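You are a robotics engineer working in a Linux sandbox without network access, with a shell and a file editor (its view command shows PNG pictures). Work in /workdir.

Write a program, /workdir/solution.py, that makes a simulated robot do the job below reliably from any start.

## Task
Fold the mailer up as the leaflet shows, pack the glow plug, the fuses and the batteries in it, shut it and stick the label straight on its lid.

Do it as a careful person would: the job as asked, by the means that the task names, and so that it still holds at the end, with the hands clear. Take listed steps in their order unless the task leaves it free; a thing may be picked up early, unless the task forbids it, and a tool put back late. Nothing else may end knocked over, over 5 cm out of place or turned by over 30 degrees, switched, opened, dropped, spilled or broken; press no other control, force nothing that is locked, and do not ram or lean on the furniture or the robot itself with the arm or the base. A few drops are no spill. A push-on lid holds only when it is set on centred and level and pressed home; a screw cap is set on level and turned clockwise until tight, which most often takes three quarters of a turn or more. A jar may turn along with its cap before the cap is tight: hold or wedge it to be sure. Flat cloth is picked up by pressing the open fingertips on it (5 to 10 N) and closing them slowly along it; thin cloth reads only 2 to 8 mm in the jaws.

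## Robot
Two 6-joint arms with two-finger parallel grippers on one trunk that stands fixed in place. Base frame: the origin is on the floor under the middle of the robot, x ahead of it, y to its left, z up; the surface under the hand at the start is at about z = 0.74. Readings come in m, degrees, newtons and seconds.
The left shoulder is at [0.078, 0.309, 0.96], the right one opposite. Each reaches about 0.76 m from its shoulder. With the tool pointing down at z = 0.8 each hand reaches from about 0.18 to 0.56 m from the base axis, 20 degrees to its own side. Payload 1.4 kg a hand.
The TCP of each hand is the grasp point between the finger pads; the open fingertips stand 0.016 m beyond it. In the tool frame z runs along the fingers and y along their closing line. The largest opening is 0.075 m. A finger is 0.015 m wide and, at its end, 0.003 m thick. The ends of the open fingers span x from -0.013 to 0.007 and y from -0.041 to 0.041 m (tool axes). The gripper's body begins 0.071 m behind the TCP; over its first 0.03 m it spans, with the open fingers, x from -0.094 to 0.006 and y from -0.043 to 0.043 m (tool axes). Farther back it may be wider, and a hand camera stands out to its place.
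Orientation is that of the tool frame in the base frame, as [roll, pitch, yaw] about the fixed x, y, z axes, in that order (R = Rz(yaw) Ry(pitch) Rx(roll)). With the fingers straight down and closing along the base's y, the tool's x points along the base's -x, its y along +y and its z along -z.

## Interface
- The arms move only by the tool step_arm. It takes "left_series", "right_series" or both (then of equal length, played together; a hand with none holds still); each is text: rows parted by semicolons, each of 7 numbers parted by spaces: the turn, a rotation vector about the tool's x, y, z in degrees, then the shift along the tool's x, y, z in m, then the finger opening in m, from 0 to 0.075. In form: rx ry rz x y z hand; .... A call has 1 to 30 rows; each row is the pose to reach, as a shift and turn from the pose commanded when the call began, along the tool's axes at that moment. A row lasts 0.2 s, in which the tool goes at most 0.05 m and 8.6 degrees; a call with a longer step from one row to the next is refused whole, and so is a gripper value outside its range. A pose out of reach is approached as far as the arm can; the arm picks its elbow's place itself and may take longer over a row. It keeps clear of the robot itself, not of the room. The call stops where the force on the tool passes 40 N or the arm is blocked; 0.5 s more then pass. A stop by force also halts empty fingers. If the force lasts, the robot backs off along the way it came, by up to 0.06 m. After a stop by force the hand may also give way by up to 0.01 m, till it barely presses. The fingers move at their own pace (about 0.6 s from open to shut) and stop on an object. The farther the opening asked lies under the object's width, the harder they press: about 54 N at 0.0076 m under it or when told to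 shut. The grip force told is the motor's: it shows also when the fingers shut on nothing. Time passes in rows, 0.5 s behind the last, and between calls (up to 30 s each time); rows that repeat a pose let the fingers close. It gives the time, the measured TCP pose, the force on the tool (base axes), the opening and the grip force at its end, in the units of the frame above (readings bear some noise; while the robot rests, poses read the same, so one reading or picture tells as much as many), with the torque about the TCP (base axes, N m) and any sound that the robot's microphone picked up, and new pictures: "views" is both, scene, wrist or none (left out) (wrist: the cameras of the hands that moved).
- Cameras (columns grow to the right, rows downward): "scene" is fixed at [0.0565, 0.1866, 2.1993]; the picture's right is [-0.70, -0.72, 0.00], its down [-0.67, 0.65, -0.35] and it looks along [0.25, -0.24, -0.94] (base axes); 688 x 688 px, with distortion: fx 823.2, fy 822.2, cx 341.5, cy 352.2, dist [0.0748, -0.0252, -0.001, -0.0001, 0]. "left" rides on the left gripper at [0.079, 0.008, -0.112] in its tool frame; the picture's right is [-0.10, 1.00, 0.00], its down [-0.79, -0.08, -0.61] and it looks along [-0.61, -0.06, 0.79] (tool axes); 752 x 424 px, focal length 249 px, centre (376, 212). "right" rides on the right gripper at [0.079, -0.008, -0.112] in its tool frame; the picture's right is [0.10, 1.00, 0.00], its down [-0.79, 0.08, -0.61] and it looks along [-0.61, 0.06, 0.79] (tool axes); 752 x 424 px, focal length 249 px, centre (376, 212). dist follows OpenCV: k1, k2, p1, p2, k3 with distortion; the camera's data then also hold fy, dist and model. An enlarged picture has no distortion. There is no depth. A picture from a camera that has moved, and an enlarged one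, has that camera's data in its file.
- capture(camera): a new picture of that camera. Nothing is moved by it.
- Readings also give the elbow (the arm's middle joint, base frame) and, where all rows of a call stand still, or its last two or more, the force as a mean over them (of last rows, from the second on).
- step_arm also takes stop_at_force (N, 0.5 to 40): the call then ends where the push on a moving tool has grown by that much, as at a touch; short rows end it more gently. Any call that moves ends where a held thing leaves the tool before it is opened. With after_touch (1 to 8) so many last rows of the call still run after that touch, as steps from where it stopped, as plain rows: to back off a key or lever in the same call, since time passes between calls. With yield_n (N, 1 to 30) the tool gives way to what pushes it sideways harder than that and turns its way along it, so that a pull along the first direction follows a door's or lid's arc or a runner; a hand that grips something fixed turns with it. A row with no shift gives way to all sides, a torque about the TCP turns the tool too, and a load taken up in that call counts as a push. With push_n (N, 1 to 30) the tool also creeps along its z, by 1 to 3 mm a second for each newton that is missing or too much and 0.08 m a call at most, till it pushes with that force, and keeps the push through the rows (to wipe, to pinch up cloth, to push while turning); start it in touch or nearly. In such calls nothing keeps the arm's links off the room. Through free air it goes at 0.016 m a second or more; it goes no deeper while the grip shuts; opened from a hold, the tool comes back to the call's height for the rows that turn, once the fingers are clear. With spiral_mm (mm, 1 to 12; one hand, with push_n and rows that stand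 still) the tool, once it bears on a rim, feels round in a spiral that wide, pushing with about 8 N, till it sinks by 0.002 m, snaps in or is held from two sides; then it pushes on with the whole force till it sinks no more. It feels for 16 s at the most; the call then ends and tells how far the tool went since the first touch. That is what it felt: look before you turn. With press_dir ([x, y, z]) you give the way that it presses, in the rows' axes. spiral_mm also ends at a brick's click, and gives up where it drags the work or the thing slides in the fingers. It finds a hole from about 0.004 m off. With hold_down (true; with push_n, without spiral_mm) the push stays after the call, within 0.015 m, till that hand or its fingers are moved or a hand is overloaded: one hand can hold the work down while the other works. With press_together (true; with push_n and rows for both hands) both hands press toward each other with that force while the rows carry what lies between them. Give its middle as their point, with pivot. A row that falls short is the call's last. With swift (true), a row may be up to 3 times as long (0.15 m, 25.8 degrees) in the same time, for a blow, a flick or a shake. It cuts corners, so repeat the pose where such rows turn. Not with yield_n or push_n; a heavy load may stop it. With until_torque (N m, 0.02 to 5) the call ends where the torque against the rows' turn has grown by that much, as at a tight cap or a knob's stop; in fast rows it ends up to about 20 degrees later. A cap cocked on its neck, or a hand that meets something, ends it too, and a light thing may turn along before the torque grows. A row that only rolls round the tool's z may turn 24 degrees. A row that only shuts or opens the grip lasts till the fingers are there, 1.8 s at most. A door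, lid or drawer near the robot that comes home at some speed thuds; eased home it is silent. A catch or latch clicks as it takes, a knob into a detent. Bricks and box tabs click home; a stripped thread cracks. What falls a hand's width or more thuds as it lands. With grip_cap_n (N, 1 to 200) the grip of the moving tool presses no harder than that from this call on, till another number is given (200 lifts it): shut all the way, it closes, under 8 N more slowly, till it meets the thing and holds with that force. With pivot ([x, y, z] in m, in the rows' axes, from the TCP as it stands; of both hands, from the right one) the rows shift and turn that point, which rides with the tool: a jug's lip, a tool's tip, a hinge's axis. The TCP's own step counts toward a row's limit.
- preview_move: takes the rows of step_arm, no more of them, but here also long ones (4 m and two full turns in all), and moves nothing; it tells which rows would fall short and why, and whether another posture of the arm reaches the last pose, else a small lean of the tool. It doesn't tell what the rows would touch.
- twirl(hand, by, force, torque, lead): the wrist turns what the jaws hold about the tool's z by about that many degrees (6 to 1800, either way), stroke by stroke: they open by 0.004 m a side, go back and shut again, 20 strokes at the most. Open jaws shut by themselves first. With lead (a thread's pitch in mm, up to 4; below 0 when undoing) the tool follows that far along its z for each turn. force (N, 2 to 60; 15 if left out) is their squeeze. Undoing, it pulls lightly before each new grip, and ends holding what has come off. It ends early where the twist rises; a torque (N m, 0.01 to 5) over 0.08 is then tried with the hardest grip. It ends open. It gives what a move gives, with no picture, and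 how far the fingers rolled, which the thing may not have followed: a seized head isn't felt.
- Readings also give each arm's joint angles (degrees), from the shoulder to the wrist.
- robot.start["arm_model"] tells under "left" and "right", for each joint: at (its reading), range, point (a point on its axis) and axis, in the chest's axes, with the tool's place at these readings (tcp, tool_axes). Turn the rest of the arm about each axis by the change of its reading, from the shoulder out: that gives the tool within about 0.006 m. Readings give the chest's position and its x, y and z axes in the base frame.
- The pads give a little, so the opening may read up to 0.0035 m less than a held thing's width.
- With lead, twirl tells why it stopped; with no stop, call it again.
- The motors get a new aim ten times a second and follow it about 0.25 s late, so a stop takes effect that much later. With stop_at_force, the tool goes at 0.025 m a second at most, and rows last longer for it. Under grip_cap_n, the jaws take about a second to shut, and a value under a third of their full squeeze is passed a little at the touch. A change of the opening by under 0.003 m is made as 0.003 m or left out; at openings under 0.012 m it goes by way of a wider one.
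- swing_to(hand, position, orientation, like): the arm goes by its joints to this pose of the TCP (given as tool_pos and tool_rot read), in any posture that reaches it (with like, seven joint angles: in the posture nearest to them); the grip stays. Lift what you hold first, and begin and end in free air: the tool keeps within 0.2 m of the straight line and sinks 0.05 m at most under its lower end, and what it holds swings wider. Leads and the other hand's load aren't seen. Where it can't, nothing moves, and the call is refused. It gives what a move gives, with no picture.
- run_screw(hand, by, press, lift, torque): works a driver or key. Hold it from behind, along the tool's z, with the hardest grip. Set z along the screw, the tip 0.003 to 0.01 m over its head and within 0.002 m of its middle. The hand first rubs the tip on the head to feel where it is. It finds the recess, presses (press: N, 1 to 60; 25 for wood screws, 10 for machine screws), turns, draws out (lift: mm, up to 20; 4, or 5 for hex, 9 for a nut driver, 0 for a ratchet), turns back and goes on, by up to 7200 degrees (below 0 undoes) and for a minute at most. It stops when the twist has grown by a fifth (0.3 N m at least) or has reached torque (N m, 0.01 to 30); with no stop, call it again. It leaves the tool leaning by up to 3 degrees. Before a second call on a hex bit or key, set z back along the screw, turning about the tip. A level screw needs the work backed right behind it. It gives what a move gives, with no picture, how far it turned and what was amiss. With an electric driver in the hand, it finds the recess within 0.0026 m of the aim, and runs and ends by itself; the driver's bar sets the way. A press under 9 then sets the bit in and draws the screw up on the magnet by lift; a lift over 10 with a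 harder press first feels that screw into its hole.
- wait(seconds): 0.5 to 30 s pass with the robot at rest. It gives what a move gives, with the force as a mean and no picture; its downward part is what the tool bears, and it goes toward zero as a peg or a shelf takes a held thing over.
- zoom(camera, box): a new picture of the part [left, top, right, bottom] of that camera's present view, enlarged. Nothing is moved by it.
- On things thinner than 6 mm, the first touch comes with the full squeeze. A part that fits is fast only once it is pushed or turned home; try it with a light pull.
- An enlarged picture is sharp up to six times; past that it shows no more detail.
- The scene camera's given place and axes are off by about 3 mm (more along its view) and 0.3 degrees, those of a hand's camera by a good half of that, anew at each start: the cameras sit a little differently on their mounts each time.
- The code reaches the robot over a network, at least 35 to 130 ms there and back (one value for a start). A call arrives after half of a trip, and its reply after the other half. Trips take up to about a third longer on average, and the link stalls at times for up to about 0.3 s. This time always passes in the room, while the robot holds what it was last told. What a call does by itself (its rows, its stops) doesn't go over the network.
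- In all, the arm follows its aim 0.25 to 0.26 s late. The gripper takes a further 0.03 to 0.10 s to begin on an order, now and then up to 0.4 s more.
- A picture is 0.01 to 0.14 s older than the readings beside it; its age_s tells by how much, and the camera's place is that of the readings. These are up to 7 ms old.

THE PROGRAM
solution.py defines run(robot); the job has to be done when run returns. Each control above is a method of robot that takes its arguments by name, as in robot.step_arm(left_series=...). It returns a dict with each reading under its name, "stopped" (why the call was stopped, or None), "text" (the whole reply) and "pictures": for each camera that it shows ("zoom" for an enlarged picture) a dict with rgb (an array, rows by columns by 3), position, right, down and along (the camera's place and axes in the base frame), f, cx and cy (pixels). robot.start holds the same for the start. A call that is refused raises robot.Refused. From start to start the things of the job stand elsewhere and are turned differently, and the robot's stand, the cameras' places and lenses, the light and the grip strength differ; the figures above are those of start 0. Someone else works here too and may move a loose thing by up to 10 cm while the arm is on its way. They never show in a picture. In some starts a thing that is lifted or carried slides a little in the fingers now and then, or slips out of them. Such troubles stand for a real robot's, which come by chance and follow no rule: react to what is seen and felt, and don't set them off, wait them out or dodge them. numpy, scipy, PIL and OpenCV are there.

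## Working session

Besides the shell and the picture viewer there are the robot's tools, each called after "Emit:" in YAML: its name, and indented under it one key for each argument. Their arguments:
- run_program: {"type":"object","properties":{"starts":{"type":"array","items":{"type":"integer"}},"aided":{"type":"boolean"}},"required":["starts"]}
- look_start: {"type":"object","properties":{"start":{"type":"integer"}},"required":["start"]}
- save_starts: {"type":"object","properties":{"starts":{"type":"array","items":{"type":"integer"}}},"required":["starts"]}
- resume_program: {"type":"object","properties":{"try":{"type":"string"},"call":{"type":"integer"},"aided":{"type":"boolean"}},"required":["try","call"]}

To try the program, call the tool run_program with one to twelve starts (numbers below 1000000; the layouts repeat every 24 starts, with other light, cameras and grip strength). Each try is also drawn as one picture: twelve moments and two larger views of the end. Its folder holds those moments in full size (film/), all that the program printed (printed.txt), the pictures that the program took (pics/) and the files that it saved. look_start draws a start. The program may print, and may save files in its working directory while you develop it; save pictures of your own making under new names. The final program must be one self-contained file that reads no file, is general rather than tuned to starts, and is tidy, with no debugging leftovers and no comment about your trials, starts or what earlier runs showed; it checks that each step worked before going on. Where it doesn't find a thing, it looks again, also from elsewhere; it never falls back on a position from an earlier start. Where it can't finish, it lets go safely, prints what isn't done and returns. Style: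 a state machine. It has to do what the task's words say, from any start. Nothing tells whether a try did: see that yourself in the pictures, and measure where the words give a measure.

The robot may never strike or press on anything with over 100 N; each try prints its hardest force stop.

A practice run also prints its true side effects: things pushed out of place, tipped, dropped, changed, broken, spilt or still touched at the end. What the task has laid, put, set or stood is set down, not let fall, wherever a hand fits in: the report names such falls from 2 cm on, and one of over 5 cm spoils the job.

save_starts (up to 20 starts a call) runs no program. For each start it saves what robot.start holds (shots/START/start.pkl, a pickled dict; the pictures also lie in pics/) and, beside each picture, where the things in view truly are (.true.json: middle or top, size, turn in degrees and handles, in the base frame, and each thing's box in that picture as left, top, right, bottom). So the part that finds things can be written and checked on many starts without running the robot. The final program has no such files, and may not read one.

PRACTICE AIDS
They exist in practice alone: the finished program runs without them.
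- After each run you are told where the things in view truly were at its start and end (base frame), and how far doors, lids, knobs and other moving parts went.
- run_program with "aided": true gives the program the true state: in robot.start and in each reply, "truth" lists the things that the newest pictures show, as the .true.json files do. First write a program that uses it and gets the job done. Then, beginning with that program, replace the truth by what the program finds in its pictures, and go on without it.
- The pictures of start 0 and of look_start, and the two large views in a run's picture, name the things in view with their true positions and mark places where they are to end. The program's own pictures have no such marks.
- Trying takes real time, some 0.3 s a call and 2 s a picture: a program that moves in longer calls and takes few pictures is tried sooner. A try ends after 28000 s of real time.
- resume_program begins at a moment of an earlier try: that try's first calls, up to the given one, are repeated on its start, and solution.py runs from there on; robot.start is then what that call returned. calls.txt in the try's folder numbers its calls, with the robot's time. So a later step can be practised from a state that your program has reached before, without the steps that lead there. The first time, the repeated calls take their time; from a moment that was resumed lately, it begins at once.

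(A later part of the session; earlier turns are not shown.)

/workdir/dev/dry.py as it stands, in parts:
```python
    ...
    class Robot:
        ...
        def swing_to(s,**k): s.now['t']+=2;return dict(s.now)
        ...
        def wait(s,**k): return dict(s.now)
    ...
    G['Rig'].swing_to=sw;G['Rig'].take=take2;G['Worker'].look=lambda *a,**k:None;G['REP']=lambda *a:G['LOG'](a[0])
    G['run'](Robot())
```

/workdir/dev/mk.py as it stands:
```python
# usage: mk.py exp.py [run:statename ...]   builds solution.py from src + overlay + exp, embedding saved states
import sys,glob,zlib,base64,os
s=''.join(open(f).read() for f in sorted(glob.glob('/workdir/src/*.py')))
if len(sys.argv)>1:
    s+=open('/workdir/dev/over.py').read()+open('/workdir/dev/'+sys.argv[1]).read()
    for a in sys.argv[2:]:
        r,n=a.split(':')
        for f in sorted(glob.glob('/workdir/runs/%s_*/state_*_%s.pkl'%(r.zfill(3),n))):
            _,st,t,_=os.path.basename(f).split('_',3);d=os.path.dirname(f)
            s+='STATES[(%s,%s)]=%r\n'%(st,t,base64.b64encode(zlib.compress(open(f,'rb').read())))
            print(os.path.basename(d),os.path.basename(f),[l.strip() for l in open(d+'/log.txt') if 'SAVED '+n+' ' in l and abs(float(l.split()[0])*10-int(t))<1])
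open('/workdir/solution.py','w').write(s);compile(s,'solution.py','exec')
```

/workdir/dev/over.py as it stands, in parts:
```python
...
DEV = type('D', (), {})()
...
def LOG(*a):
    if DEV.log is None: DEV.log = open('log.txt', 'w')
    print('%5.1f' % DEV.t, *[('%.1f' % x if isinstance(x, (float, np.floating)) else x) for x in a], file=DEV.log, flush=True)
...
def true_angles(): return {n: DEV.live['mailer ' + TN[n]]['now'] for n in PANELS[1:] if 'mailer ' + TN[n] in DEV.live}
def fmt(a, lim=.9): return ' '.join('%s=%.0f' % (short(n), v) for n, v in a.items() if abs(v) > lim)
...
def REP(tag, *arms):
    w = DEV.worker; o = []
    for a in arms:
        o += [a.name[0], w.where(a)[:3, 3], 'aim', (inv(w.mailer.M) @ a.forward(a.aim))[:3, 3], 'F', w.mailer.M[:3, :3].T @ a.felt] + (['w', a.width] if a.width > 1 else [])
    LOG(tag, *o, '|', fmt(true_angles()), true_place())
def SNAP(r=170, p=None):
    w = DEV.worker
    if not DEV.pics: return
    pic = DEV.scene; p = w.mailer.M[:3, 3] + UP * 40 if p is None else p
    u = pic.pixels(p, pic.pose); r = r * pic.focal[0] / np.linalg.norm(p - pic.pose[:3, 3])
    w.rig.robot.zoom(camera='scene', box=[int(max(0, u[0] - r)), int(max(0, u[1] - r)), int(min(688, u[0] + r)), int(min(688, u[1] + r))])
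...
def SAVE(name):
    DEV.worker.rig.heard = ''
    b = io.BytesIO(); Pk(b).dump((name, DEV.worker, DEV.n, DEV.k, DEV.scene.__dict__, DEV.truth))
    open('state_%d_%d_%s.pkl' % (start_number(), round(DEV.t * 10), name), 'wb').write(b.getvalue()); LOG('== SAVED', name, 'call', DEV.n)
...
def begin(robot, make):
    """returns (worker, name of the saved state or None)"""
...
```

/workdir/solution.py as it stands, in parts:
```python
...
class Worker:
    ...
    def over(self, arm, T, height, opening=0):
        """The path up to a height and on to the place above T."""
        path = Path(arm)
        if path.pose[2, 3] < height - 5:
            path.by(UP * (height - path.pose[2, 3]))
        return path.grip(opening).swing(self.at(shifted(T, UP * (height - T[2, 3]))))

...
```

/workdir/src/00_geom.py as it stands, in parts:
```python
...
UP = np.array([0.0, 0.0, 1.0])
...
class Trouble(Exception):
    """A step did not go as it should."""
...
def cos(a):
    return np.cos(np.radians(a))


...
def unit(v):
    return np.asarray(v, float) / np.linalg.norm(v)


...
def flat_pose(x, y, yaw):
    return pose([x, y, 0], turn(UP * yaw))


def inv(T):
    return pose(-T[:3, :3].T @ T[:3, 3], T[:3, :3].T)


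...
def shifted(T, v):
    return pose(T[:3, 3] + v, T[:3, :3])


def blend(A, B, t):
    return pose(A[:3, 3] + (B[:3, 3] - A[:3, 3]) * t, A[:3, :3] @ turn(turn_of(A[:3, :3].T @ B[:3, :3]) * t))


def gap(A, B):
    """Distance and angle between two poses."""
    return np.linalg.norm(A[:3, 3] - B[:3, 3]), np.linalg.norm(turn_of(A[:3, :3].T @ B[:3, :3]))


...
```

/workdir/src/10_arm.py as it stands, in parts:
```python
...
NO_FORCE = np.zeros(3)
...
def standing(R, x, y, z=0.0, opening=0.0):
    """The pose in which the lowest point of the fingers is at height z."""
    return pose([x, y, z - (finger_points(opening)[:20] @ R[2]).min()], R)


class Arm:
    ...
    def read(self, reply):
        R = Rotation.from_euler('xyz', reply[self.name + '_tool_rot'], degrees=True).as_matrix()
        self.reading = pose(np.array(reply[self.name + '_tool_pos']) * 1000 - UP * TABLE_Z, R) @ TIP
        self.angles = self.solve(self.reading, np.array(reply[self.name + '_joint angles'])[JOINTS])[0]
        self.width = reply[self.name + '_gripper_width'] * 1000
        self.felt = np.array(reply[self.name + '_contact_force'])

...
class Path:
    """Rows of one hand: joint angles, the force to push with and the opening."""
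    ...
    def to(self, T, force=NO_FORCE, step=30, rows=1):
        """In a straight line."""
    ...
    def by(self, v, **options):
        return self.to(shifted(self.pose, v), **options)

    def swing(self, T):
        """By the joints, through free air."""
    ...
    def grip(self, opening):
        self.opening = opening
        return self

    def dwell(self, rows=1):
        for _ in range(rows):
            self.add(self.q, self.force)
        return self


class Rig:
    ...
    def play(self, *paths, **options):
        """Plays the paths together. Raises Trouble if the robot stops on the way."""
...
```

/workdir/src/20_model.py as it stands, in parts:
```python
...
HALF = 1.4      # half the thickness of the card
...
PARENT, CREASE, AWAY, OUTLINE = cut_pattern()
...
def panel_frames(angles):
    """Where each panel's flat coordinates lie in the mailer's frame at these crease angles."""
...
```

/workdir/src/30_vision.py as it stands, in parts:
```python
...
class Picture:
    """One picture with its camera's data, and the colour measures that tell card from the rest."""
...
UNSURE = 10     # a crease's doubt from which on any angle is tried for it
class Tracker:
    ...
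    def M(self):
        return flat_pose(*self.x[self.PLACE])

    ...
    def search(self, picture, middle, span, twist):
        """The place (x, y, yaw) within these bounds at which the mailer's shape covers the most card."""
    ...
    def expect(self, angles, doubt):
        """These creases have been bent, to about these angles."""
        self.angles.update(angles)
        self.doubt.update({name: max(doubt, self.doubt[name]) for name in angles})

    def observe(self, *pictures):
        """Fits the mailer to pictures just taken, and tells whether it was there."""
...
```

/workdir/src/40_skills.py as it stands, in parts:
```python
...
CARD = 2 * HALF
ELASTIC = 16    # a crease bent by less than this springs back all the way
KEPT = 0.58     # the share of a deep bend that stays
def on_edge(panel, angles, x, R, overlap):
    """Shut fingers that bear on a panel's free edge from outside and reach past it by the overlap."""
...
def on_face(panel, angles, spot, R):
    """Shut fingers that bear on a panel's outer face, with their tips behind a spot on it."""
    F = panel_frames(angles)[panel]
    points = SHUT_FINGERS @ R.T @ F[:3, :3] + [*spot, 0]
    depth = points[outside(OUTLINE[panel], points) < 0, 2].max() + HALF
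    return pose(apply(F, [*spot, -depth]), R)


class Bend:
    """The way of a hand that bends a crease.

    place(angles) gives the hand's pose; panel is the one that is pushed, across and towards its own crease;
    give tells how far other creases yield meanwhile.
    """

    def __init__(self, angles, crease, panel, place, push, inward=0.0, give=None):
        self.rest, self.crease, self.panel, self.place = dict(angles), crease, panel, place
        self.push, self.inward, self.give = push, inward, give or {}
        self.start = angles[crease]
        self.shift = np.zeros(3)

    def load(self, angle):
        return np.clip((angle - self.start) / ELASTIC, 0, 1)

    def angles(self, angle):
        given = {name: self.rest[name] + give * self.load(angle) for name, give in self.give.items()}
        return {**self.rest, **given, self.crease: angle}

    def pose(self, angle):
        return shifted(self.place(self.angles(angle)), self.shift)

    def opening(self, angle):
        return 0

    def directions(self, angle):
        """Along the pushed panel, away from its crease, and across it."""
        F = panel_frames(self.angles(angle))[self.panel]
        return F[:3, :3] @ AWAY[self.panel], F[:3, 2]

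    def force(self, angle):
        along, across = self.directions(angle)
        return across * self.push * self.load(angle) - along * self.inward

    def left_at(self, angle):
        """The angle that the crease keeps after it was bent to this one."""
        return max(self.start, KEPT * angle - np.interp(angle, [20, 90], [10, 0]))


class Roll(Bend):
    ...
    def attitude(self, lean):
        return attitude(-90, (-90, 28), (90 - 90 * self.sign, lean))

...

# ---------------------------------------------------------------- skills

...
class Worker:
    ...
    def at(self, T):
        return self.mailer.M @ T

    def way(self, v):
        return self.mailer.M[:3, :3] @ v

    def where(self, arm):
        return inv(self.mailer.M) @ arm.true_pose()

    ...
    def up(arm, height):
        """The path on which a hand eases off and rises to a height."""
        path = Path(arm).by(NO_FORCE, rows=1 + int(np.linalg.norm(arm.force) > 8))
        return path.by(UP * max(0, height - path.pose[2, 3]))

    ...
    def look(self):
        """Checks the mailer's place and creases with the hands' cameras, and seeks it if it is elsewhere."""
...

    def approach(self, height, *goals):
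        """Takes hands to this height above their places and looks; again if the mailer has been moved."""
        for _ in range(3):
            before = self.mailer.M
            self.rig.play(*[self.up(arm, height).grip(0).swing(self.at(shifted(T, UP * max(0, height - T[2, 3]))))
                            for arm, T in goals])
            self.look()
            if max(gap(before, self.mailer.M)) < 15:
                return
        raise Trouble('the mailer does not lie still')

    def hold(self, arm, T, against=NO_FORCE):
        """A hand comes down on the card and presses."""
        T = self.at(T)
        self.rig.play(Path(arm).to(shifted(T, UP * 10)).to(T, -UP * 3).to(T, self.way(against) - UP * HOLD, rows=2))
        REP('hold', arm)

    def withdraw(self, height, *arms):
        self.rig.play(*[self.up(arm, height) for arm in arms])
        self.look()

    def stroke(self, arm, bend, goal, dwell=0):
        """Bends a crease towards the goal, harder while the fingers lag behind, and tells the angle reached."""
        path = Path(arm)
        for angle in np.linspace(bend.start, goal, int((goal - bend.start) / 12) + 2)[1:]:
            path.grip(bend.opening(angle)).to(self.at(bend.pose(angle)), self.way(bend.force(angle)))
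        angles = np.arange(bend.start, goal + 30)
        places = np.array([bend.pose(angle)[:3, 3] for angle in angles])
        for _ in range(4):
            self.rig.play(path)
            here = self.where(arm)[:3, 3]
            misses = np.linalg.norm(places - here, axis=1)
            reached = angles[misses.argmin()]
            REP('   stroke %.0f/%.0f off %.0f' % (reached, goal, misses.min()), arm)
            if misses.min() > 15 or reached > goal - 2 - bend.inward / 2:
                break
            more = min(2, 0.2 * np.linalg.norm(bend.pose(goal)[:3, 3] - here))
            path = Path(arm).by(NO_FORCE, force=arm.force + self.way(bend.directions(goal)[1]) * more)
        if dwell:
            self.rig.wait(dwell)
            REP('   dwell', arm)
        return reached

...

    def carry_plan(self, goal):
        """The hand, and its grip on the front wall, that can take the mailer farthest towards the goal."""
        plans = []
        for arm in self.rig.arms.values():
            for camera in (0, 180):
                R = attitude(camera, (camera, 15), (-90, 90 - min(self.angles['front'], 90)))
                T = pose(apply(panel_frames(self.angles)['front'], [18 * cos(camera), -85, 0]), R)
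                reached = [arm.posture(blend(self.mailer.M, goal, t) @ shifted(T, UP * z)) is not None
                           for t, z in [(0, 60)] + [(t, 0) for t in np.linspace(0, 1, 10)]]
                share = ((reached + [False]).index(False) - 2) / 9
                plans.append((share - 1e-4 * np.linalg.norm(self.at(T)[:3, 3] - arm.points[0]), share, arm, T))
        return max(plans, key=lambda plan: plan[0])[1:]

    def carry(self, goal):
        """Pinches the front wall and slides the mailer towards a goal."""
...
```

```bash
cd /workdir; python3 - <<'EOF'
s=open('src/40_skills.py').read()
a=s.index('class Bend:');b=s.index('# ---------------------------------------------------------------- skills')
s=s[:a]+'''class Bend:
    """The way of a hand that bends a crease.

    place(angles) gives the hand's pose. panel is the one that it pushes: across, and inward to its crease.
    give tells how far other creases yield meanwhile.
    """

    def __init__(self, angles, crease, panel, place, push, inward=0.0, give=None):
        self.rest, self.crease, self.panel, self.place = dict(angles), crease, panel, place
        self.push, self.inward, self.give = push, inward, give or {}
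        self.start = angles[crease]
        self.shift = np.zeros(3)

    def load(self, angle):
        return np.clip((angle - self.start) / ELASTIC, 0, 1)

    def angles(self, angle):
        given = {name: self.rest[name] + give * self.load(angle) for name, give in self.give.items()}
        return {**self.rest, **given, self.crease: angle}

    def pose(self, angle):
        return shifted(self.place(self.angles(angle)), self.shift)

    def opening(self, angle):
        return 0

    def directions(self, angle):
        """Along the pushed panel, away from its crease, and across it."""
        F = panel_frames(self.angles(angle))[self.panel]
        return F[:3, :3] @ AWAY[self.panel], F[:3, 2]

    def aside(self, angle):
        """The level direction in which the fingers come off the card."""
        along, across = self.directions(angle)
        upright_crease = self.panel.endswith(('ear', 'wing'))
        return unit(-across * [1, 1, 0]) if upright_crease else AWAY[self.panel]

    def force(self, angle):
        along, across = self.directions(angle)
        return across * self.push * self.load(angle) - along * self.inward

    def left_at(self, angle):
        """The angle that the crease keeps after it was bent to this one."""
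        return max(self.start, KEPT * angle - np.interp(angle, [20, 90], [10, 0]))


def edge_bend(angles, crease, panel, x, R, overlap, push, inward, give=None):
    """A bend by a free edge, with as much of the overlap as there is room for above the table."""
    room = on_edge(panel, angles, x, R, 0)[2, 3] - standing(R, 0, 0)[2, 3]
    overlap = np.clip(room / -R[2, 2], 0, overlap)
    return Bend(angles, crease, panel, lambda bent: on_edge(panel, bent, x, R, overlap), push, inward, give)


def leaning(forward, outward, sign):
    """With the lid away from the robot: a hand that leans back from the lid, and out to the side of that sign."""
    return attitude(-90, (-90, forward), (90 - 90 * sign, outward))


def ear_bend(angles, ear):
    sign = AWAY[ear][0]

    def place(bent):
        angle = bent[ear]
        if 'front' in ear:
            R = leaning(np.interp(angle, [0, 150], [10, 25]), np.interp(angle, [0, 150], [20, 10]), sign)
            return on_face(ear, bent, (sign * 128, -84), R)
        R = leaning(np.interp(angle, [15, 85, 150], [0, 38, 45]), np.interp(angle, [70, 150], [45, 12]), sign)
        return on_face(ear, bent, (sign * 125, 80), R)

    return Bend(angles, ear, ear, place, 1.8)


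def hook_bend(angles, sign):
    """Pulls the back wall over towards the robot by the top of the flap."""
    def place(bent):
        return on_face('flap', bent, (sign * 45, 252), leaning(np.interp(bent['back'], [65, 125], [33, 0]), 0, sign))

    return Bend(angles, 'back', 'flap', place, 1.2, 0.3, {'lid': 12, 'flap': 3})


class Roll(Bend):
    """Raises a side wall and rolls its inner wall down: first with shut fingers, then between the two.

    Its angle is the outer wall's up to 90, and goes on with the turn of the inner wall.
    """

    def __init__(self, angles, side):
        super().__init__(angles, side + ' outer', side + ' inner', None, 1.5, 0.5)
        self.top, self.sign = side + ' top', AWAY[self.panel][0]

    def angles(self, angle):
        turned = max(self.rest[self.top] + self.rest[self.panel] + 12 * self.load(angle), angle - 90)
        top = min(turned * 0.55, 90)
        return {**self.rest, self.crease: min(angle, 90), self.top: top, self.panel: turned - top}

    def grasp(self, angle):
        """The hand's pose and opening."""
        lean = np.interp(angle, [170, 225, 255], [37, 10, 0])
        R = leaning(28, lean, self.sign)
        outward = R[:, 1] * np.sign(R[0, 1]) * self.sign
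        upper = shifted(on_edge(self.panel, self.angles(angle), -8, R, 16), -outward * np.interp(angle, [150, 225], [0, 3]))
        opening = min(np.interp(angle, [95, 150], [0, 70]), (93.2 + HALF - self.sign * upper[0, 3]) / cos(lean))
        opening = max(opening, 0 if angle < 180 else 14)
        return shifted(upper, outward * opening / 2), opening

    def pose(self, angle):
        return self.grasp(angle)[0]

    def opening(self, angle):
        return self.grasp(angle)[1]

    def force(self, angle):
        wall = -AWAY[self.panel] * np.interp(angle, [150, 200, 270], [0, 4, 2])
        return super().force(angle) * np.interp(angle, [225, 260], [1, 0]) + wall


'''+s[b:]
a=s.index('    def stroke(');b=s.index('    def carry_plan')
s=s[:a]+'''    def touch(self, arm, bend, holder, held):
        """One hand holds the mailer down, and the other comes against the card where the bend begins."""
        touch, aside = bend.pose(bend.start), bend.aside(bend.start)
        beside = shifted(touch, aside * 12)
        above = shifted(beside, -touch[:3, 2] * 55)
        self.approach(80, (holder, held), (arm, above))
        self.hold(holder, held, aside * min(6, bend.inward))
        raised = touch[2, 3] - standing(touch[:3, :3], 0, 0)[2, 3]
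        down = -UP * np.interp(raised, [0, 3], [3.5 if bend.inward > 3 else 1, 0])
        path = Path(arm).to(self.at(above)).to(self.at(blend(above, beside, 0.75))).to(self.at(beside), down, rows=2)
        self.rig.play(path.to(self.at(touch), down - self.way(aside) * bend.inward, rows=3).dwell())
        error = self.where(arm)[:3, 3] - touch[:3, 3]
        LOG('touch', bend.crease, error)
        if bend.inward > 3:
            bend.shift = np.clip(error, -6, 6)

    def follow(self, arm, bend, start, goal):
        path = Path(arm)
        for angle in np.linspace(start, goal, int((goal - start) / 11) + 2)[1:]:
            path.grip(bend.opening(angle)).to(self.at(bend.pose(angle)), self.way(bend.force(angle)))
        return path

    def stroke(self, arm, bend, goal):
        """Bends a crease towards the goal, harder while the fingers lag behind, and tells the angle reached."""
        path = self.follow(arm, bend, bend.start, goal)
        angles = np.arange(bend.start, goal + 30)
        places = np.array([bend.pose(angle)[:3, 3] for angle in angles])
        for _ in range(4):
            self.rig.play(path)
            here = self.where(arm)[:3, 3]
            misses = np.linalg.norm(places - here, axis=1)
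            reached = angles[misses.argmin()]
            REP('   stroke %.0f/%.0f off %.0f' % (reached, goal, misses.min()), arm)
            if misses.min() > 18 or reached > goal - 2 - bend.inward / 2:
                break
            more = min(2, 0.2 * np.linalg.norm(bend.pose(goal)[:3, 3] - here))
            path = Path(arm).by(NO_FORCE, force=arm.force + self.way(bend.directions(goal)[1]) * more)
        return reached

    def release(self, arm, bend, angle):
        """The fingers go back with the card until it stays, and get clear of it."""
        path, rest = Path(arm), bend.left_at(angle)
        for step in np.linspace(angle, rest, int((angle - rest) / 15) + 2)[1:]:
            path.to(self.at(bend.pose(step)))
        self.mailer.expect({bend.crease: rest}, UNSURE)
        self.mailer.expect({name: self.angles[name] for name in bend.give}, 4)
        self.rig.play(path.by(self.way(bend.aside(rest)) * 12).by(-path.pose[:3, 2] * 55))

    def fold(self, arm, bend, goal, holder, held):
        """Bends a crease past the angle at which it is to stay, lets it set, and looks at it."""
        self.touch(arm, bend, holder, held)
        reached = self.stroke(arm, bend, goal)
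        if goal > 60:
            self.rig.wait(3)
            REP('   dwell', arm)
        self.release(arm, bend, reached)
        self.withdraw(90, arm, holder)

    def roll(self, arm, roll, holder, held):
        """Raises a side, rolls it in and squeezes the double wall until its tabs are in their slots."""
        self.touch(arm, roll, holder, held)
        DEV.trace = (2, 2)
        self.rig.play(self.follow(arm, roll, roll.start, 265))
        SNAP(120)
        self.rig.play(Path(arm).grip(0).dwell(4), grip_cap_n=25)
        REP('squeezed', arm)
        self.rig.play(Path(arm).grip(30).dwell(3), grip_cap_n=200)
        REP('opened', arm)
        self.mailer.expect({roll.crease: 90, roll.top: 90, roll.panel: 90}, 6)
        self.withdraw(100, arm, holder)

'''+s[b:]
open('src/40_skills.py','w').write(s)
EOF
cat > src/60_job.py <<'EOF'


# ---------------------------------------------------------------- the job

LIFTED = 6      # from this angle on, fingers get under a panel's edge
UPRIGHT = 73    # a wall or an ear that stays at this angle is folded


class Job(Worker):
    """The state machine. Each state does one thing, looks at the result and names the next state."""

    def survey(self):
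        pictures = {name: Picture(data, name) for name, data in self.rig.robot.start['pictures'].items()}
        self.mailer.place(450, 0, 0)
        self.mailer.place(*self.mailer.search(pictures['scene'], (450, 0, 0), 200, 180), 6, 3)
        self.mailer.observe(pictures['scene'])
        self.mailer.observe(pictures['left'], pictures['right'])
        for arm in self.rig.arms.values():
            self.rig.swing_to(arm, pose([330, 250 * arm.side, 170], attitude(150 * arm.side)))
        return 'crease_flap'

    def sideways(self):
        """With the lid to one side: the hand at the front wall, the one at the lid, their place and their camera."""
        if self.mailer.M[0, 0] < 0:
            return self.left, self.right, 35, 0
        return self.right, self.left, -35, 180

    def crease_flap(self):
        """Bends the flap a little, so that fingers get under it."""
        if self.angles['flap'] > LIFTED:
            return 'raise_front'
        holder, arm, x, camera = self.sideways()
        bend = edge_bend(self.angles, 'flap', 'flap', x, attitude(camera, (90, 1)), 0, 6, 14)
        self.fold(arm, bend, 42, holder, standing(attitude(camera, (-90, 28)), x, 165, CARD))
        return 'crease_flap'

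    def raise_front(self):
        if self.angles['front'] > UPRIGHT:
            return 'raise_back'
        arm, holder, x, camera = self.sideways()
        held = standing(attitude(camera, (90, 35)), x, 35, CARD)
        if self.angles['front'] < LIFTED:
            self.fold(arm, edge_bend(self.angles, 'front', 'front', x, attitude(camera, (-90, 1)), 0, 6, 14), 40, holder, held)
        else:
            self.fold(arm, edge_bend(self.angles, 'front', 'front', x, attitude(camera, (-90, 20)), 20, 4, 2), 143, holder, held)
        return 'raise_front'

    def raise_back(self):
        if self.angles['back'] > 45:
            return 'turn_round'
        holder, arm, x, camera = self.sideways()
        bend = edge_bend(self.angles, 'back', 'flap', x, attitude(camera, (90, 35)), 22, 1.5, 0.7, {'lid': 12, 'flap': 4})
        self.fold(arm, bend, 105, holder, standing(attitude(camera, (-90, 22)), x, -20, CARD))
        return 'raise_back'

    def turn_round(self):
        """Turns the lid away from the robot."""
        goal = flat_pose(390, 0, -90)
        distance, angle = gap(self.mailer.M, goal)
        if distance < 25 and angle < 8:
            return 'set_back'
        self.carry(goal)
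        return 'turn_round'

    def hands(self, sign):
        """With the lid away from the robot: the hand on the side of this sign, and the other one."""
        return (self.right, self.left) if sign > 0 else (self.left, self.right)

    def set_back(self):
        """Bends the back wall on until it stays upright."""
        if self.angles['back'] > UPRIGHT:
            return 'fold_ears'
        sign = 1 if self.mailer.M[1, 3] < 30 else -1
        arm, holder = self.hands(sign)
        self.fold(arm, hook_bend(self.angles, sign), 141, holder, standing(leaning(10, 25, -sign), -sign * 172, 0, CARD))
        return 'set_back'

    @staticmethod
    def on_base(sign):
        return standing(leaning(30, 20, sign), sign * 45, -8, CARD)

    def fold_ears(self):
        for ear in ('right back ear', 'right front ear', 'left back ear', 'left front ear'):
            if self.angles[ear] < UPRIGHT:
                sign = AWAY[ear][0]
                arm, holder = self.hands(sign)
                self.fold(arm, ear_bend(self.angles, ear), 150, holder, self.on_base(-sign))
                return 'fold_ears'
        return 'roll_sides'

    def roll_sides(self):
        for side, sign in (('right', 1), ('left', -1)):
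            outer, top, inner = (side + part for part in (' outer', ' top', ' inner'))
            if self.angles[outer] + self.angles[top] + self.angles[inner] > 255:
                continue
            arm, holder = self.hands(sign)
            if self.angles[outer] < LIFTED:
                bend = edge_bend(self.angles, outer, inner, 0, leaning(0, 1, sign), 0, 2, 5.5, {top: 6, inner: 6})
                self.fold(arm, bend, 34, holder, self.on_base(-sign))
            else:
                self.roll(arm, Roll(self.angles, side), holder, self.on_base(-sign))
            return 'roll_sides'
        return 'done'
EOF
cat > dev/x3.py <<'EOF'
def drive(w,state,stop=(),limit=40,cheat=False):
    n=0;last=None;same=0
    while state not in stop and n<limit:
        t=DEV.n;new=getattr(w,state)()
        if DEV.n>t:
            n+=1;same=same+1 if state==last else 0;last=state
            if cheat and not getattr(DEV,'dry',0): w.angles.update(true_angles())
            LOG('--',state,'|',fmt(w.angles));SNAP();SAVE('%s%d'%(new,same))
            if same>DEV.same: break
        state=new
DEV.same=4
def experiment(robot):
    w,name=begin(robot,Job);DEV.more=0
    drive(w,name.rstrip('0123456789') if name else 'survey',('roll_sides',),cheat=True)
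EOF
python3 - <<'EOF'
s=open('/workdir/dev/dry.py').read()
s=s.replace("G['run'](Robot())","G['Arm'].width=3;t2=take2\n    def take3(self,r):\n        t2(self,r)\n        for a in self.arms.values(): a.width=max(a.width,3)\n        return r\n    G['Rig'].take=take3;G['SAVE']=lambda n:None;G['run'](Robot())")
open('/workdir/dev/dry.py','w').write(s)
EOF
sed -i "s/('roll_sides',),cheat/('done',),cheat/" dev/x3.py; python3 dev/mk.py x3.py; time python3 dev/dry.py 20 | grep -v -e stroke -e hold -e dwell -e '    r'
```

```text
  0.0   see1 s ok 377/91 d1,-2,-0
  0.0   see2 lr ok 906/26 d-1,0,0
  7.8 touch flap [-0. -0.  0.]
 13.4 -- crease_flap | fl=18
 20.4 touch front [-0.  0.  0.]
 26.0 -- raise_front | fr=16 fl=18
 32.2 touch front [0. 0. 0.]
 39.6 -- raise_front | fr=83 fl=18
 42.4    !card -1 row 3 l:front 6
 46.8 touch back [ 0.  0. -0.]
 54.0    !card -1 row 0 l:front 5
 55.8 -- raise_back | fr=83 ba=61 fl=18
 63.8 pinched
 63.8    !card -1 row 10 l:right wing 12
 66.8 carried
 68.6 -- turn_round | fr=83 ba=61 fl=18
 79.0 pinched
 82.0 carried
 83.8 -- turn_round | fr=83 ba=61 fl=18
 89.6    !card 3 row 7 r:flap 9
 92.0 touch back [-0.  0.  0.]
100.8 -- set_back | fr=83 ba=82 fl=18
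103.6    !card 7 row 3 l:left front ear 6
108.2 touch right back ear [0. 0. 0.]
114.0    !card 7 row 0 l:left front ear 5
116.2 -- fold_ears | fr=83 ba=82 fl=18 Rbaea=87
116.2    !shelf 166 row 7
118.4    !card 7 row 3 l:left front ear 6
120.6    !shelf 166 row 1
123.0 touch right front ear [ 0. -0. -0.]
128.6    !card 7 row 0 l:left front ear 5
130.8 -- fold_ears | fr=83 ba=82 fl=18 Rfrea=87 Rbaea=87
130.8    !card -0 row 3 l:flap 8
133.2    !card 3 row 3 r:right front ear 6
137.8 touch left back ear [-0.  0.  0.]
143.6    !card 3 row 0 r:right front ear 5
145.8 -- fold_ears | fr=83 ba=82 fl=18 Rfrea=87 Rbaea=87 Lbaea=87
145.8    !shelf 166 row 7
148.0    !card 3 row 3 r:right front ear 6
150.2    !shelf 166 row 1
152.6 touch left front ear [-0. -0. -0.]
158.2    !card 3 row 0 r:right front ear 5
160.4 -- fold_ears | fr=83 ba=82 fl=18 Rfrea=87 Rbaea=87 Lfrea=87 Lbaea=87
162.8    !card 4 row 3 l:left front ear 6
167.4 touch right outer [-0. -0. -0.]
170.8    !card 4 row 0 l:left front ear 5
173.0 -- roll_sides | fr=83 ba=82 fl=18 Rfrea=87 Rbaea=87 Rou=12 Lfrea=87 Lbaea=87
175.4    !card 4 row 3 l:left front ear 6
180.2 touch right outer [ 0. -0.  0.]
180.2    !card 2 row 23 r:right front ear 25
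193.0    !card 2 row 0 r:right front ear 4
194.4 squeezed
195.6 opened
195.6    !card 4 row 0 l:left front ear 6
198.0 -- roll_sides | fr=83 ba=82 fl=18 Rfrea=87 Rbaea=87 Rou=90 Rto=90 Rin=90 Lfrea=87 Lbaea=87
200.4    !card -1 row 3 r:right top 6
205.0 touch left outer [0. 0. 0.]
208.4    !card -1 row 0 r:right top 5
210.6 -- roll_sides | fr=83 ba=82 fl=18 Rfrea=87 Rbaea=87 Rou=90 Rto=90 Rin=90 Lfrea=87 Lbaea=87 Lou=12
213.0    !card -1 row 3 r:right top 6
217.8 touch left outer [-0. -0.  0.]
217.8    !card 6 row 24 l:left front ear 25
230.6    !card 2 row 0 l:left front ear 4
232.0 squeezed
233.2 opened
233.2    !card -1 row 0 r:right top 6
235.6 -- roll_sides | fr=83 ba=82 fl=18 Rfrea=87 Rbaea=87 Rou=90 Rto=90 Rin=90 Lfrea=87 Lbaea=87 Lou=90 Lto=90 Lin=90
real	0m8.170s
user	0m8.151s
sys	0m0.164s
```

```bash
cd /workdir; python3 - <<'EOF'
s=open('src/40_skills.py').read()
a=s.index('    def approach(');b=s.index('    def hold(')
s=s[:a]+'''    def over(self, arm, T, height):
        """The path to a height above a place; from and to places beyond a standing lid it leads round its front."""
        path = self.up(arm, height).grip(0)
        here, T = inv(self.mailer.M) @ path.pose, shifted(T, UP * max(0, height - T[2, 3]))
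        standing_lid = self.angles['back'] > 45
        if standing_lid and here[1, 3] > 25 and gap(here, T)[0] > 60:
            path.by(self.way([0, -45 - here[1, 3], 0]))
        if standing_lid and T[1, 3] > 25 and gap(here, T)[0] > 60:
            return path.swing(self.at(shifted(T, [0, -45 - T[1, 3], 0]))).to(self.at(T))
        return path.swing(self.at(T))

    def approach(self, height, *goals):
        """Takes hands to this height above their places and looks; again if the mailer has been moved."""
        for _ in range(3):
            before = self.mailer.M
            self.rig.play(*[self.over(arm, T, height) for arm, T in goals])
            self.look()
            if max(gap(before, self.mailer.M)) < 15:
                return
        raise Trouble('the mailer does not lie still')

'''+s[b:]
s=s.replace("np.interp(angle, [0, 150], [10, 25])","np.interp(angle, [0, 150], [5, 25])")
open('src/40_skills.py','w').write(s)
s=open('src/60_job.py').read()
s=s.replace("self.fold(arm, bend, 105, holder, standing(attitude(camera, (-90, 22)), x, -20, CARD))","self.fold(arm, bend, 100, holder, standing(attitude(camera, (-90, 18)), x, -10, CARD))")
s=s.replace("leaning(30, 20, sign), sign * 45, -8","leaning(32, 12, sign), sign * 35, -2").replace("flat_pose(390, 0, -90)","flat_pose(400, 0, -90)")
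open('src/60_job.py','w').write(s)
EOF
python3 dev/mk.py x3.py; time python3 dev/dry.py 20 2| grep -e '!' -e Tr -e rror -e '--'|cut -c1-60
```

```text
 13.4 -- crease_flap | fl=18
 26.0 -- raise_front | fr=16 fl=18
 39.6 -- raise_front | fr=83 fl=18
 55.8 -- raise_back | fr=83 ba=58 fl=18
 63.6    !card -1 row 20 l:right wing 23
 70.6 -- turn_round | fr=83 ba=58 fl=18
 85.8 -- turn_round | fr=83 ba=58 fl=18
 92.6    !card 1 row 7 r:flap 9
103.8 -- set_back | fr=83 ba=82 fl=18
120.8 -- fold_ears | fr=83 ba=82 fl=18 Rbaea=87
135.6 -- fold_ears | fr=83 ba=82 fl=18 Rfrea=87 Rbaea=87
151.8 -- fold_ears | fr=83 ba=82 fl=18 Rfrea=87 Rbaea=87 Lba
166.6 -- fold_ears | fr=83 ba=82 fl=18 Rfrea=87 Rbaea=87 Lfr
166.6    !card 7 row 3 r:flap 8
179.2 -- roll_sides | fr=83 ba=82 fl=18 Rfrea=87 Rbaea=87 Ro
186.4    !card 2 row 23 r:right front ear 25
199.2    !card 2 row 0 r:right front ear 4
204.2 -- roll_sides | fr=83 ba=82 fl=18 Rfrea=87 Rbaea=87 Ro
204.2    !card 6 row 3 l:flap 8
206.6    !card 6 row 3 r:right top 6
214.6    !card 6 row 0 r:right top 5
216.8 -- roll_sides | fr=83 ba=82 fl=18 Rfrea=87 Rbaea=87 Ro
219.2    !card 6 row 3 r:right outer 6
224.0    !card 6 row 24 l:left front ear 25
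236.8    !card 2 row 0 l:left front ear 4
239.4    !card 6 row 0 r:right outer 6
241.8 -- roll_sides | fr=83 ba=82 fl=18 Rfrea=87 Rbaea=87 Ro
  6.0    !shelf 162 row 1
  8.4    !shelf 167 row 0
  9.8    !shelf 163 row 3
 13.8 -- crease_flap | fl=18
 26.0 -- raise_front | fr=16 fl=18
 39.2 -- raise_front | fr=83 fl=18
 39.2    !shelf 133 row 9
 43.8    !shelf 128 row 0
 46.4    !shelf 145 row 0
 55.8 -- raise_back | fr=83 ba=58 fl=18
 72.8 -- turn_round | fr=83 ba=58 fl=18
 79.8    !card 1 row 7 r:flap 9
 91.0 -- set_back | fr=83 ba=82 fl=18
108.0 -- fold_ears | fr=83 ba=82 fl=18 Rbaea=87
122.8 -- fold_ears | fr=83 ba=82 fl=18 Rfrea=87 Rbaea=87
139.2 -- fold_ears | fr=83 ba=82 fl=18 Rfrea=87 Rbaea=87 Lba
154.0 -- fold_ears | fr=83 ba=82 fl=18 Rfrea=87 Rbaea=87 Lfr
154.0    !card 7 row 3 r:flap 8
166.6 -- roll_sides | fr=83 ba=82 fl=18 Rfrea=87 Rbaea=87 Ro
173.8    !card 2 row 23 r:right front ear 25
186.6    !card 2 row 0 r:right front ear 4
191.6 -- roll_sides | fr=83 ba=82 fl=18 Rfrea=87 Rbaea=87 Ro
191.6    !card 6 row 3 l:flap 8
194.0    !card 6 row 3 r:right top 6
202.0    !card 6 row 0 r:right top 5
204.2 -- roll_sides | fr=83 ba=82 fl=18 Rfrea=87 Rbaea=87 Ro
206.6    !card 6 row 3 r:right top 6
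211.4    !card 6 row 24 l:left front ear 25
224.2    !card 2 row 0 l:left front ear 4
226.8    !card 6 row 0 r:right top 6
229.2 -- roll_sides | fr=83 ba=82 fl=18 Rfrea=87 Rbaea=87 Ro
real	0m16.158s
user	0m16.049s
sys	0m0.308s
```

Emit:
run_program:
  starts: [20,44]
  aided: true

```text
start 20: the program ran to its end; ended at 158 s after 103 calls; force stops 0; side effects: none; picture: runs/023_start20/film.png
truly, at the start (base frame, m): mailer middle [0.43, 0.029, 0.741], turned 169.0 degrees; glow plug middle [0.342, 0.237, 0.749], turned 74.0 degrees; mailer inside top [0.43, 0.025, 0.743], turned 169.0 degrees; fuses middle [0.62, 0.158, 0.748], turned -116.0 degrees; batteries middle [0.474, 0.239, 0.748], turned -46.0 degrees; label middle [0.425, -0.518, 0.815], turned -54.0 degrees; mailer right front ear middle [0.333, 0.133, 0.741], turned to -0.0 degrees (shut 90.0, open 0.0); mailer front wall middle [0.446, 0.112, 0.741], turned to 0.0 degrees (shut 90.0, open 0.0); mailer right back ear middle [0.302, -0.032, 0.741], turned to 0.0 degrees (shut 90.0, open 0.0); mailer right lid wing middle [0.297, -0.119, 0.741], turned to 0.0 degrees (shut 90.0, open 0.0); mailer right outer wall middle [0.31, 0.052, 0.741], turned to -0.0 degrees (shut 90.0, open 0.0); mailer right wall top middle [0.278, 0.058, 0.741], turned to -0.0 degrees (shut 90.0, open 0.0); mailer right inner wall middle [0.247, 0.064, 0.741], turned to -0.0 degrees (shut 90.0, open 0.0); mailer lid middle [0.398, -0.138, 0.741], turned to -0.0 degrees (shut 90.0, open 0.0); mailer back wall middle [0.414, -0.056, 0.741], turned to -0.0 degrees (shut 90.0, open 0.0); mailer left front ear middle [0.559, 0.09, 0.741], turned to -0.0 degrees (shut 90.0, open 0.0)
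truly, at the end (base frame, m): mailer middle [0.408, -0.004, 0.741], turned -91.0 degrees; glow plug middle [0.342, 0.237, 0.749], turned 74.0 degrees; mailer inside top [0.412, -0.004, 0.743], turned -91.0 degrees; fuses middle [0.62, 0.163, 0.748], turned -123.0 degrees; batteries middle [0.474, 0.239, 0.748], turned -46.0 degrees; label middle [0.425, -0.518, 0.815], turned -54.0 degrees; mailer front wall middle [0.343, -0.003, 0.769], turned to 71.8 degrees (shut 90.0, open 0.0); mailer left front ear middle [0.346, 0.112, 0.768], turned to 0.0 degrees (shut 90.0, open 0.0); mailer left outer wall middle [0.411, 0.118, 0.742], turned to 0.3 degrees (shut 90.0, open 0.0); mailer right front ear middle [0.341, -0.118, 0.768], turned to 0.0 degrees (shut 90.0, open 0.0); mailer left wall top middle [0.412, 0.151, 0.742], turned to 0.0 degrees (shut 90.0, open 0.0); mailer back wall middle [0.485, -0.006, 0.762], turned to 45.1 degrees (shut 90.0, open 0.0); mailer left inner wall middle [0.412, 0.182, 0.742], turned to 0.0 degrees (shut 90.0, open 0.0); mailer left back ear middle [0.487, 0.109, 0.761], turned to 0.0 degrees (shut 90.0, open 0.0); mailer right outer wall middle [0.406, -0.127, 0.742], turned to 0.0 degrees (shut 90.0, open 0.0); mailer lid middle [0.545, -0.007, 0.821], turned to -0.2 degrees (shut 90.0, open 0.0)
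truly, parts that move: mailer right front ear turns from 90 (shut) to 0 (open) degrees: -0 at the start, -0 to -0 on the way, 0 at the end; mailer front wall turns from 90 (shut) to 0 (open) degrees: 0 at the start, 0 to 132.1 on the way, 71.8 at the end; mailer right back ear turns from 90 (shut) to 0 (open) degrees: 0 at the start, 0 to 0.1 on the way, 0 at the end; mailer right lid wing turns from 90 (shut) to 0 (open) degrees: 0 at the start, 0 to 0.2 on the way, 0.2 at the end; mailer right outer wall turns from 90 (shut) to 0 (open) degrees: -0 at the start, -0 to -0 on the way, 0 at the end; mailer right wall top turns from 90 (shut) to 0 (open) degrees: -0 at the start, -0 to -0 on the way, -0 at the end; mailer right inner wall turns from 90 (shut) to 0 (open) degrees: -0 at the start, -0 to -0 on the way, -0 at the end; mailer lid turns from 90 (shut) to 0 (open) degrees: -0 at the start, -0.2 to 11.5 on the way, -0.2 at the end
shifted(T, [0, -45 - T[1, 3], 0]))).to(self.at(T))
           ~~~~~~~~~~~~~~~~~~~~~~~~~~~~~~~~~~~~~~~~~~~~~~~~~~~~~~~~~^^^^^^^^^^^^
  File "solution.py", line 254, in to
    raise Trouble('the %s hand cannot reach its place' % self.arm.name)
<run_path>.Trouble: the right hand cannot reach its place

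start 44: the program ran to its end; ended at 116 s after 78 calls; force stops 0; side effects: none; picture: runs/023_start44/film.png
truly, at the start (base frame, m): mailer middle [0.43, 0.029, 0.741], turned 169.0 degrees; glow plug middle [0.342, 0.237, 0.749], turned 74.0 degrees; mailer inside top [0.43, 0.025, 0.743], turned 169.0 degrees; fuses middle [0.62, 0.158, 0.748], turned -116.0 degrees; batteries middle [0.474, 0.239, 0.748], turned -46.0 degrees; label middle [0.425, -0.518, 0.815], turned -54.0 degrees; mailer right lid wing middle [0.297, -0.119, 0.741], turned to 0.0 degrees (shut 90.0, open 0.0); mailer right back ear middle [0.302, -0.032, 0.741], turned to 0.0 degrees (shut 90.0, open 0.0); mailer lid middle [0.398, -0.138, 0.741], turned to -0.0 degrees (shut 90.0, open 0.0); mailer back wall middle [0.414, -0.056, 0.741], turned to -0.0 degrees (shut 90.0, open 0.0); mailer tuck flap middle [0.383, -0.217, 0.741], turned to -0.0 degrees (shut 90.0, open 0.0); mailer right front ear middle [0.333, 0.133, 0.741], turned to -0.0 degrees (shut 90.0, open 0.0); mailer right outer wall middle [0.31, 0.052, 0.741], turned to -0.0 degrees (shut 90.0, open 0.0); mailer right wall top middle [0.278, 0.058, 0.741], turned to -0.0 degrees (shut 90.0, open 0.0); mailer right inner wall middle [0.247, 0.064, 0.741], turned to -0.0 degrees (shut 90.0, open 0.0); mailer left lid wing middle [0.5, -0.158, 0.741], turned to 0.0 degrees (shut 90.0, open 0.0)
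truly, at the end (base frame, m): mailer middle [0.409, -0.001, 0.741], turned -91.0 degrees; glow plug middle [0.342, 0.237, 0.749], turned 74.0 degrees; mailer inside top [0.413, -0.002, 0.743], turned -91.0 degrees; fuses middle [0.62, 0.164, 0.748], turned -124.0 degrees; batteries middle [0.474, 0.239, 0.748], turned -46.0 degrees; label middle [0.425, -0.518, 0.815], turned -54.0 degrees; mailer front wall middle [0.344, 0.0, 0.769], turned to 74.6 degrees (shut 90.0, open 0.0); mailer left front ear middle [0.347, 0.115, 0.768], turned to -1.1 degrees (shut 90.0, open 0.0); mailer left outer wall middle [0.412, 0.121, 0.742], turned to 0.3 degrees (shut 90.0, open 0.0); mailer right front ear middle [0.341, -0.115, 0.768], turned to -1.1 degrees (shut 90.0, open 0.0); mailer left wall top middle [0.413, 0.153, 0.742], turned to 0.0 degrees (shut 90.0, open 0.0); mailer back wall middle [0.486, -0.003, 0.762], turned to 44.4 degrees (shut 90.0, open 0.0); mailer left back ear middle [0.488, 0.111, 0.761], turned to 0.0 degrees (shut 90.0, open 0.0); mailer left inner wall middle [0.413, 0.185, 0.742], turned to 0.0 degrees (shut 90.0, open 0.0); mailer right outer wall middle [0.405, -0.124, 0.742], turned to 0.1 degrees (shut 90.0, open 0.0); mailer lid middle [0.544, -0.005, 0.822], turned to 2.6 degrees (shut 90.0, open 0.0)
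truly, parts that move: mailer right lid wing turns from 90 (shut) to 0 (open) degrees: 0 at the start, 0 to 0.2 on the way, 0.2 at the end; mailer right back ear turns from 90 (shut) to 0 (open) degrees: 0 at the start, 0 to 0.1 on the way, 0 at the end; mailer lid turns from 90 (shut) to 0 (open) degrees: -0 at the start, -0 to 14.6 on the way, 2.6 at the end; mailer back wall turns from 90 (shut) to 0 (open) degrees: -0 at the start, -0 to 98 on the way, 44.4 at the end; mailer tuck flap turns from 90 (shut) to 0 (open) degrees: -0 at the start, -0 to 41.5 on the way, 18.5 at the end; mailer right front ear turns from 90 (shut) to 0 (open) degrees: -0 at the start, -3.2 to -0 on the way, -1.1 at the end; mailer right outer wall turns from 90 (shut) to 0 (open) degrees: -0 at the start, -0 to 0.1 on the way, 0.1 at the end; mailer right wall top turns from 90 (shut) to 0 (open) degrees: -0 at the start, -0.1 to -0 on the way, -0.1 at the end
~~~~^^^^^^^^^^^^^^^^
  File "solution.py", line 907, in over
    return path.swing(self.at(T))
           ~~~~~~~~~~^^^^^^^^^^^^
  File "solution.py", line 265, in swing
    raise Trouble('the %s hand cannot reach its place' % self.arm.name)
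<run_path>.Trouble: the right hand cannot reach its place
```

```bash
cd /workdir; grep -v -e SAVED -e 'hold ' runs/023_start20/log.txt | cut -c1-190 | head -90
```

```text
  0.0   see1 s ok 377/91 d1,-2,-0
  0.0   see2 lr ok 906/26 d-1,0,0
  3.2 -- survey | 
  6.7   see3 lr ok 573/33 d-0,3,0
 12.0 touch flap [ 5.4 -1.7  0.5]
 13.5    stroke 42/42 off 1 r [ 40.4 265.1  35.4] aim [ 40.4 265.7  36.1] F [ 1.6 12.7  2.6] | fl=42 @430,29,169 t0
 17.9   see4 lr ok 563/34 d-0,0,-0
 17.9 -- crease_flap | fl=17
 22.2   see5 lr ok 475/32 d0,-0,0
 27.4 touch front [ 5.8  0.4 -2.4]
 28.9    stroke 30/40 off 1 l [  40.1 -109.5   26.8] aim [  40.8 -104.7   35.3] F [ -1.5 -13.9  -0.3] | fr=28 @431,31,169 t0
 29.7    stroke 41/40 off 1 l [  40.3 -103.7   35.9] aim [  40.8 -104.7   35.3] F [  0.2 -13.    2.8] | fr=40 @431,31,169 t0
 34.1   see6 lr ok 509/52 d-0,-0,0 fr=14(17)
 34.1 -- raise_front | fr=17 fl=17
 37.2   see7 lr ok 561/54 d-0,0,0 fr=14(17)
 42.6 touch front [3.9 1.3 1. ]
 45.7    stroke 116/143 off 19 l [ 38.8 -49.9  22.5] aim [ 35.  -26.3  27.1] F [ 2.9 -7.6  4.5] | fr=105 @431,32,169 t0
 49.4    dwell l [ 38.8 -49.7  22.2] aim [ 35.  -26.3  27.1] F [ 2.7 -6.6  5.1] | fr=105 @431,32,169 t0
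 54.0   see8 lr ok 541/65 d0,0,-0 fr=55(58)
 54.0 -- raise_front | fr=58 fl=17
 56.8   see9 lr ok 504/71 d-0,0,-0
 62.1 touch front [3.  4.1 0.7]
 64.5    stroke 118/143 off 15 l [ 37.6 -48.9  21.4] aim [ 35.  -29.8  24.5] F [ 3.  -6.7  5.9] | fr=107 @431,33,169 t0
 65.3    stroke 120/143 off 17 l [ 37.7 -49.7  19.2] aim [ 35.  -29.8  24.5] F [ 3.9 -6.3  6.2] | fr=106 @431,33,169 t0
 66.2    stroke 120/143 off 19 l [ 37.6 -49.9  17.7] aim [ 35.  -29.8  24.5] F [ 1.7 -7.9  7. ] | fr=106 @431,33,169 t0
 69.8    dwell l [ 37.6 -49.6  17.2] aim [ 35.  -29.8  24.5] F [ 2.7 -7.8  6.8] | fr=107 @431,33,169 t0
 74.4   see10 lr ok 536/64 d0,0,-0 fr=58(62)
 74.4 -- raise_front | fr=62 fl=17
 77.3   see11 lr ok 501/58 d-0,0,-0 fr=64(62)
 82.7 touch front [2.  3.3 0.9]
 85.1    stroke 121/143 off 14 l [ 38.1 -47.5  21.6] aim [ 35.  -29.8  24.5] F [ 4.1 -5.5  4.1] | fr=110 @431,34,169 t0
 85.9    stroke 123/143 off 16 l [ 38.  -47.9  19.5] aim [ 35.  -29.8  24.5] F [ 3.  -6.9  5.3] | fr=110 @431,34,169 t0
 86.8    stroke 126/143 off 17 l [ 38.1 -47.5  17.8] aim [ 35.  -29.8  24.5] F [ 3.2 -7.1  7.2] | fr=114 @431,34,169 t0
 87.6    stroke 135/143 off 16 l [ 37.9 -44.2  16.4] aim [ 35.  -29.8  24.5] F [ 2.8 -6.7  7.5] | fr=125 @431,34,169 t0
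 91.3    dwell l [ 37.9 -42.2  15.2] aim [ 35.  -29.8  24.5] F [ 2.1 -6.4  5.8] | fr=132 @431,34,169 t0
 95.8   see12 lr ok 536/54 d0,0,-0 fr=76(75)
 95.8 -- raise_front | fr=75 fl=17
100.2   see13 lr ok 692/64 d0,1,0
105.4 touch back [ 2.8 -1.4  0.1]
110.4    stroke 99/100 off 2 r [ 36.9 -12.8 187.9] aim [ 35.  -17.  187.3] F [4.1 6.1 0.9] | fr=75 ba=99 li=12 fl=23 @431,34,169 t0
114.0    dwell r [ 36.9 -13.7 187.6] aim [ 35.  -17.  187.3] F [3.6 6.7 1.4] | fr=75 ba=99 li=11 fl=23 @431,34,169 t0
118.5   see14 lr ok 717/75 d-0,0,-0 ba=50(50) fl=19(19)
118.5 -- raise_back | fr=75 ba=50 fl=19
125.1   see15 lr ok 464/37 d0,0,0
131.5 pinched l [ 13.9 -62.3  29.7] aim [ 18.  -64.   28.8] F [ 2.4 -1.6  0.4] w 2.6 | fr=75 ba=49 @432,32,169 t0
134.7 carried l [ 13.9 -62.7  31.3] aim [  9.8 -65.9  29.7] F [-1.8 -2.5  0.9] w 2.6 | fr=74 ba=46 @416,0,-126 t1
136.7   see16 lr ok 473/81 d3,-1,0 fr=73(74) ba=45(46) fl=20()
136.7 -- turn_round | fr=74 ba=46 fl=20
138.9    !shelf 172 row 8
145.3   see17 lr ok 454/35 d-0,0,0
151.9 pinched l [-17.3 -60.8  29.6] aim [-18.  -64.4  28.7] F [-0.9 -3.9  0.6] w 2.6 | fr=73 ba=46 @419,0,-125 t0
155.1 carried l [-17.3 -61.   30.9] aim [-19.7 -61.   29.6] F [-3.6 -1.6  0.8] w 2.6 | fr=72 ba=45 @409,-5,-92 t1
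157.3   see18 lr ok 462/64 d4,2,0 fr=70(72)
157.3 -- turn_round | fr=72 ba=45 fl=19
157.3 Traceback (most recent call last):
  File "solution.py", line 1269, in run
    try: experiment(robot)
         ~~~~~~~~~~^^^^^^^
  File "solution.py", line 1284, in experiment
    drive(w,name.rstrip('0123456789') if name else 'survey',('done',),cheat=True)
    ~~~~~^^^^^^^^^^^^^^^^^^^^^^^^^^^^^^^^^^^^^^^^^^^^^^^^^^^^^^^^^^^^^^^^^^^^^^^^
  File "solution.py", line 1274, in drive
    t=DEV.n;new=getattr(w,state)()
                ~~~~~~~~~~~~~~~~^^
  File "solution.py", line 1112, in set_back
    self.fold(arm, hook_bend(self.angles, sign), 141, holder, standing(leaning(10, 25, -sign), -sign * 172, 0, CARD))
    ~~~~~~~~~^^^^^^^^^^^^^^^^^^^^^^^^^^^^^^^^^^^^^^^^^^^^^^^^^^^^^^^^^^^^^^^^^^^^^^^^^^^^^^^^^^^^^^^^^^^^^^^^^^^^^^^^
  File "solution.py", line 979, in fold
    self.touch(arm, bend, holder, held)
    ~~~~~~~~~~^^^^^^^^^^^^^^^^^^^^^^^^^
  File "solution.py", line 934, in touch
    self.approach(80, (holder, held), (arm, above))
    ~~~~~~~~~~~~~^^^^^^^^^^^^^^^^^^^^^^^^^^^^^^^^^^
  File "solution.py", line 913, in approach
    self.rig.play(*[self.over(arm, T, height) for arm, T in goals])
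                    ~~~~~~~~~^^^^^^^^^^^^^^^^
  File "solution.py", line 906, in over
    return path.swing(self.at(shifted(T, [0, -45 - T[1, 3], 0]))).to(self.at(T))
           ~~~~~~~~~~~~~~~~~~~~~~~~~~~~~~~~~~~~~~~~~~~~~~~~~~~~~~~~~^^^^^^^^^^^^
  File "solution.py", line 254, in to
    raise Trouble('the %s hand cannot reach its place' % self.arm.name)
<run_path>.Trouble: the right hand cannot reach its place
```

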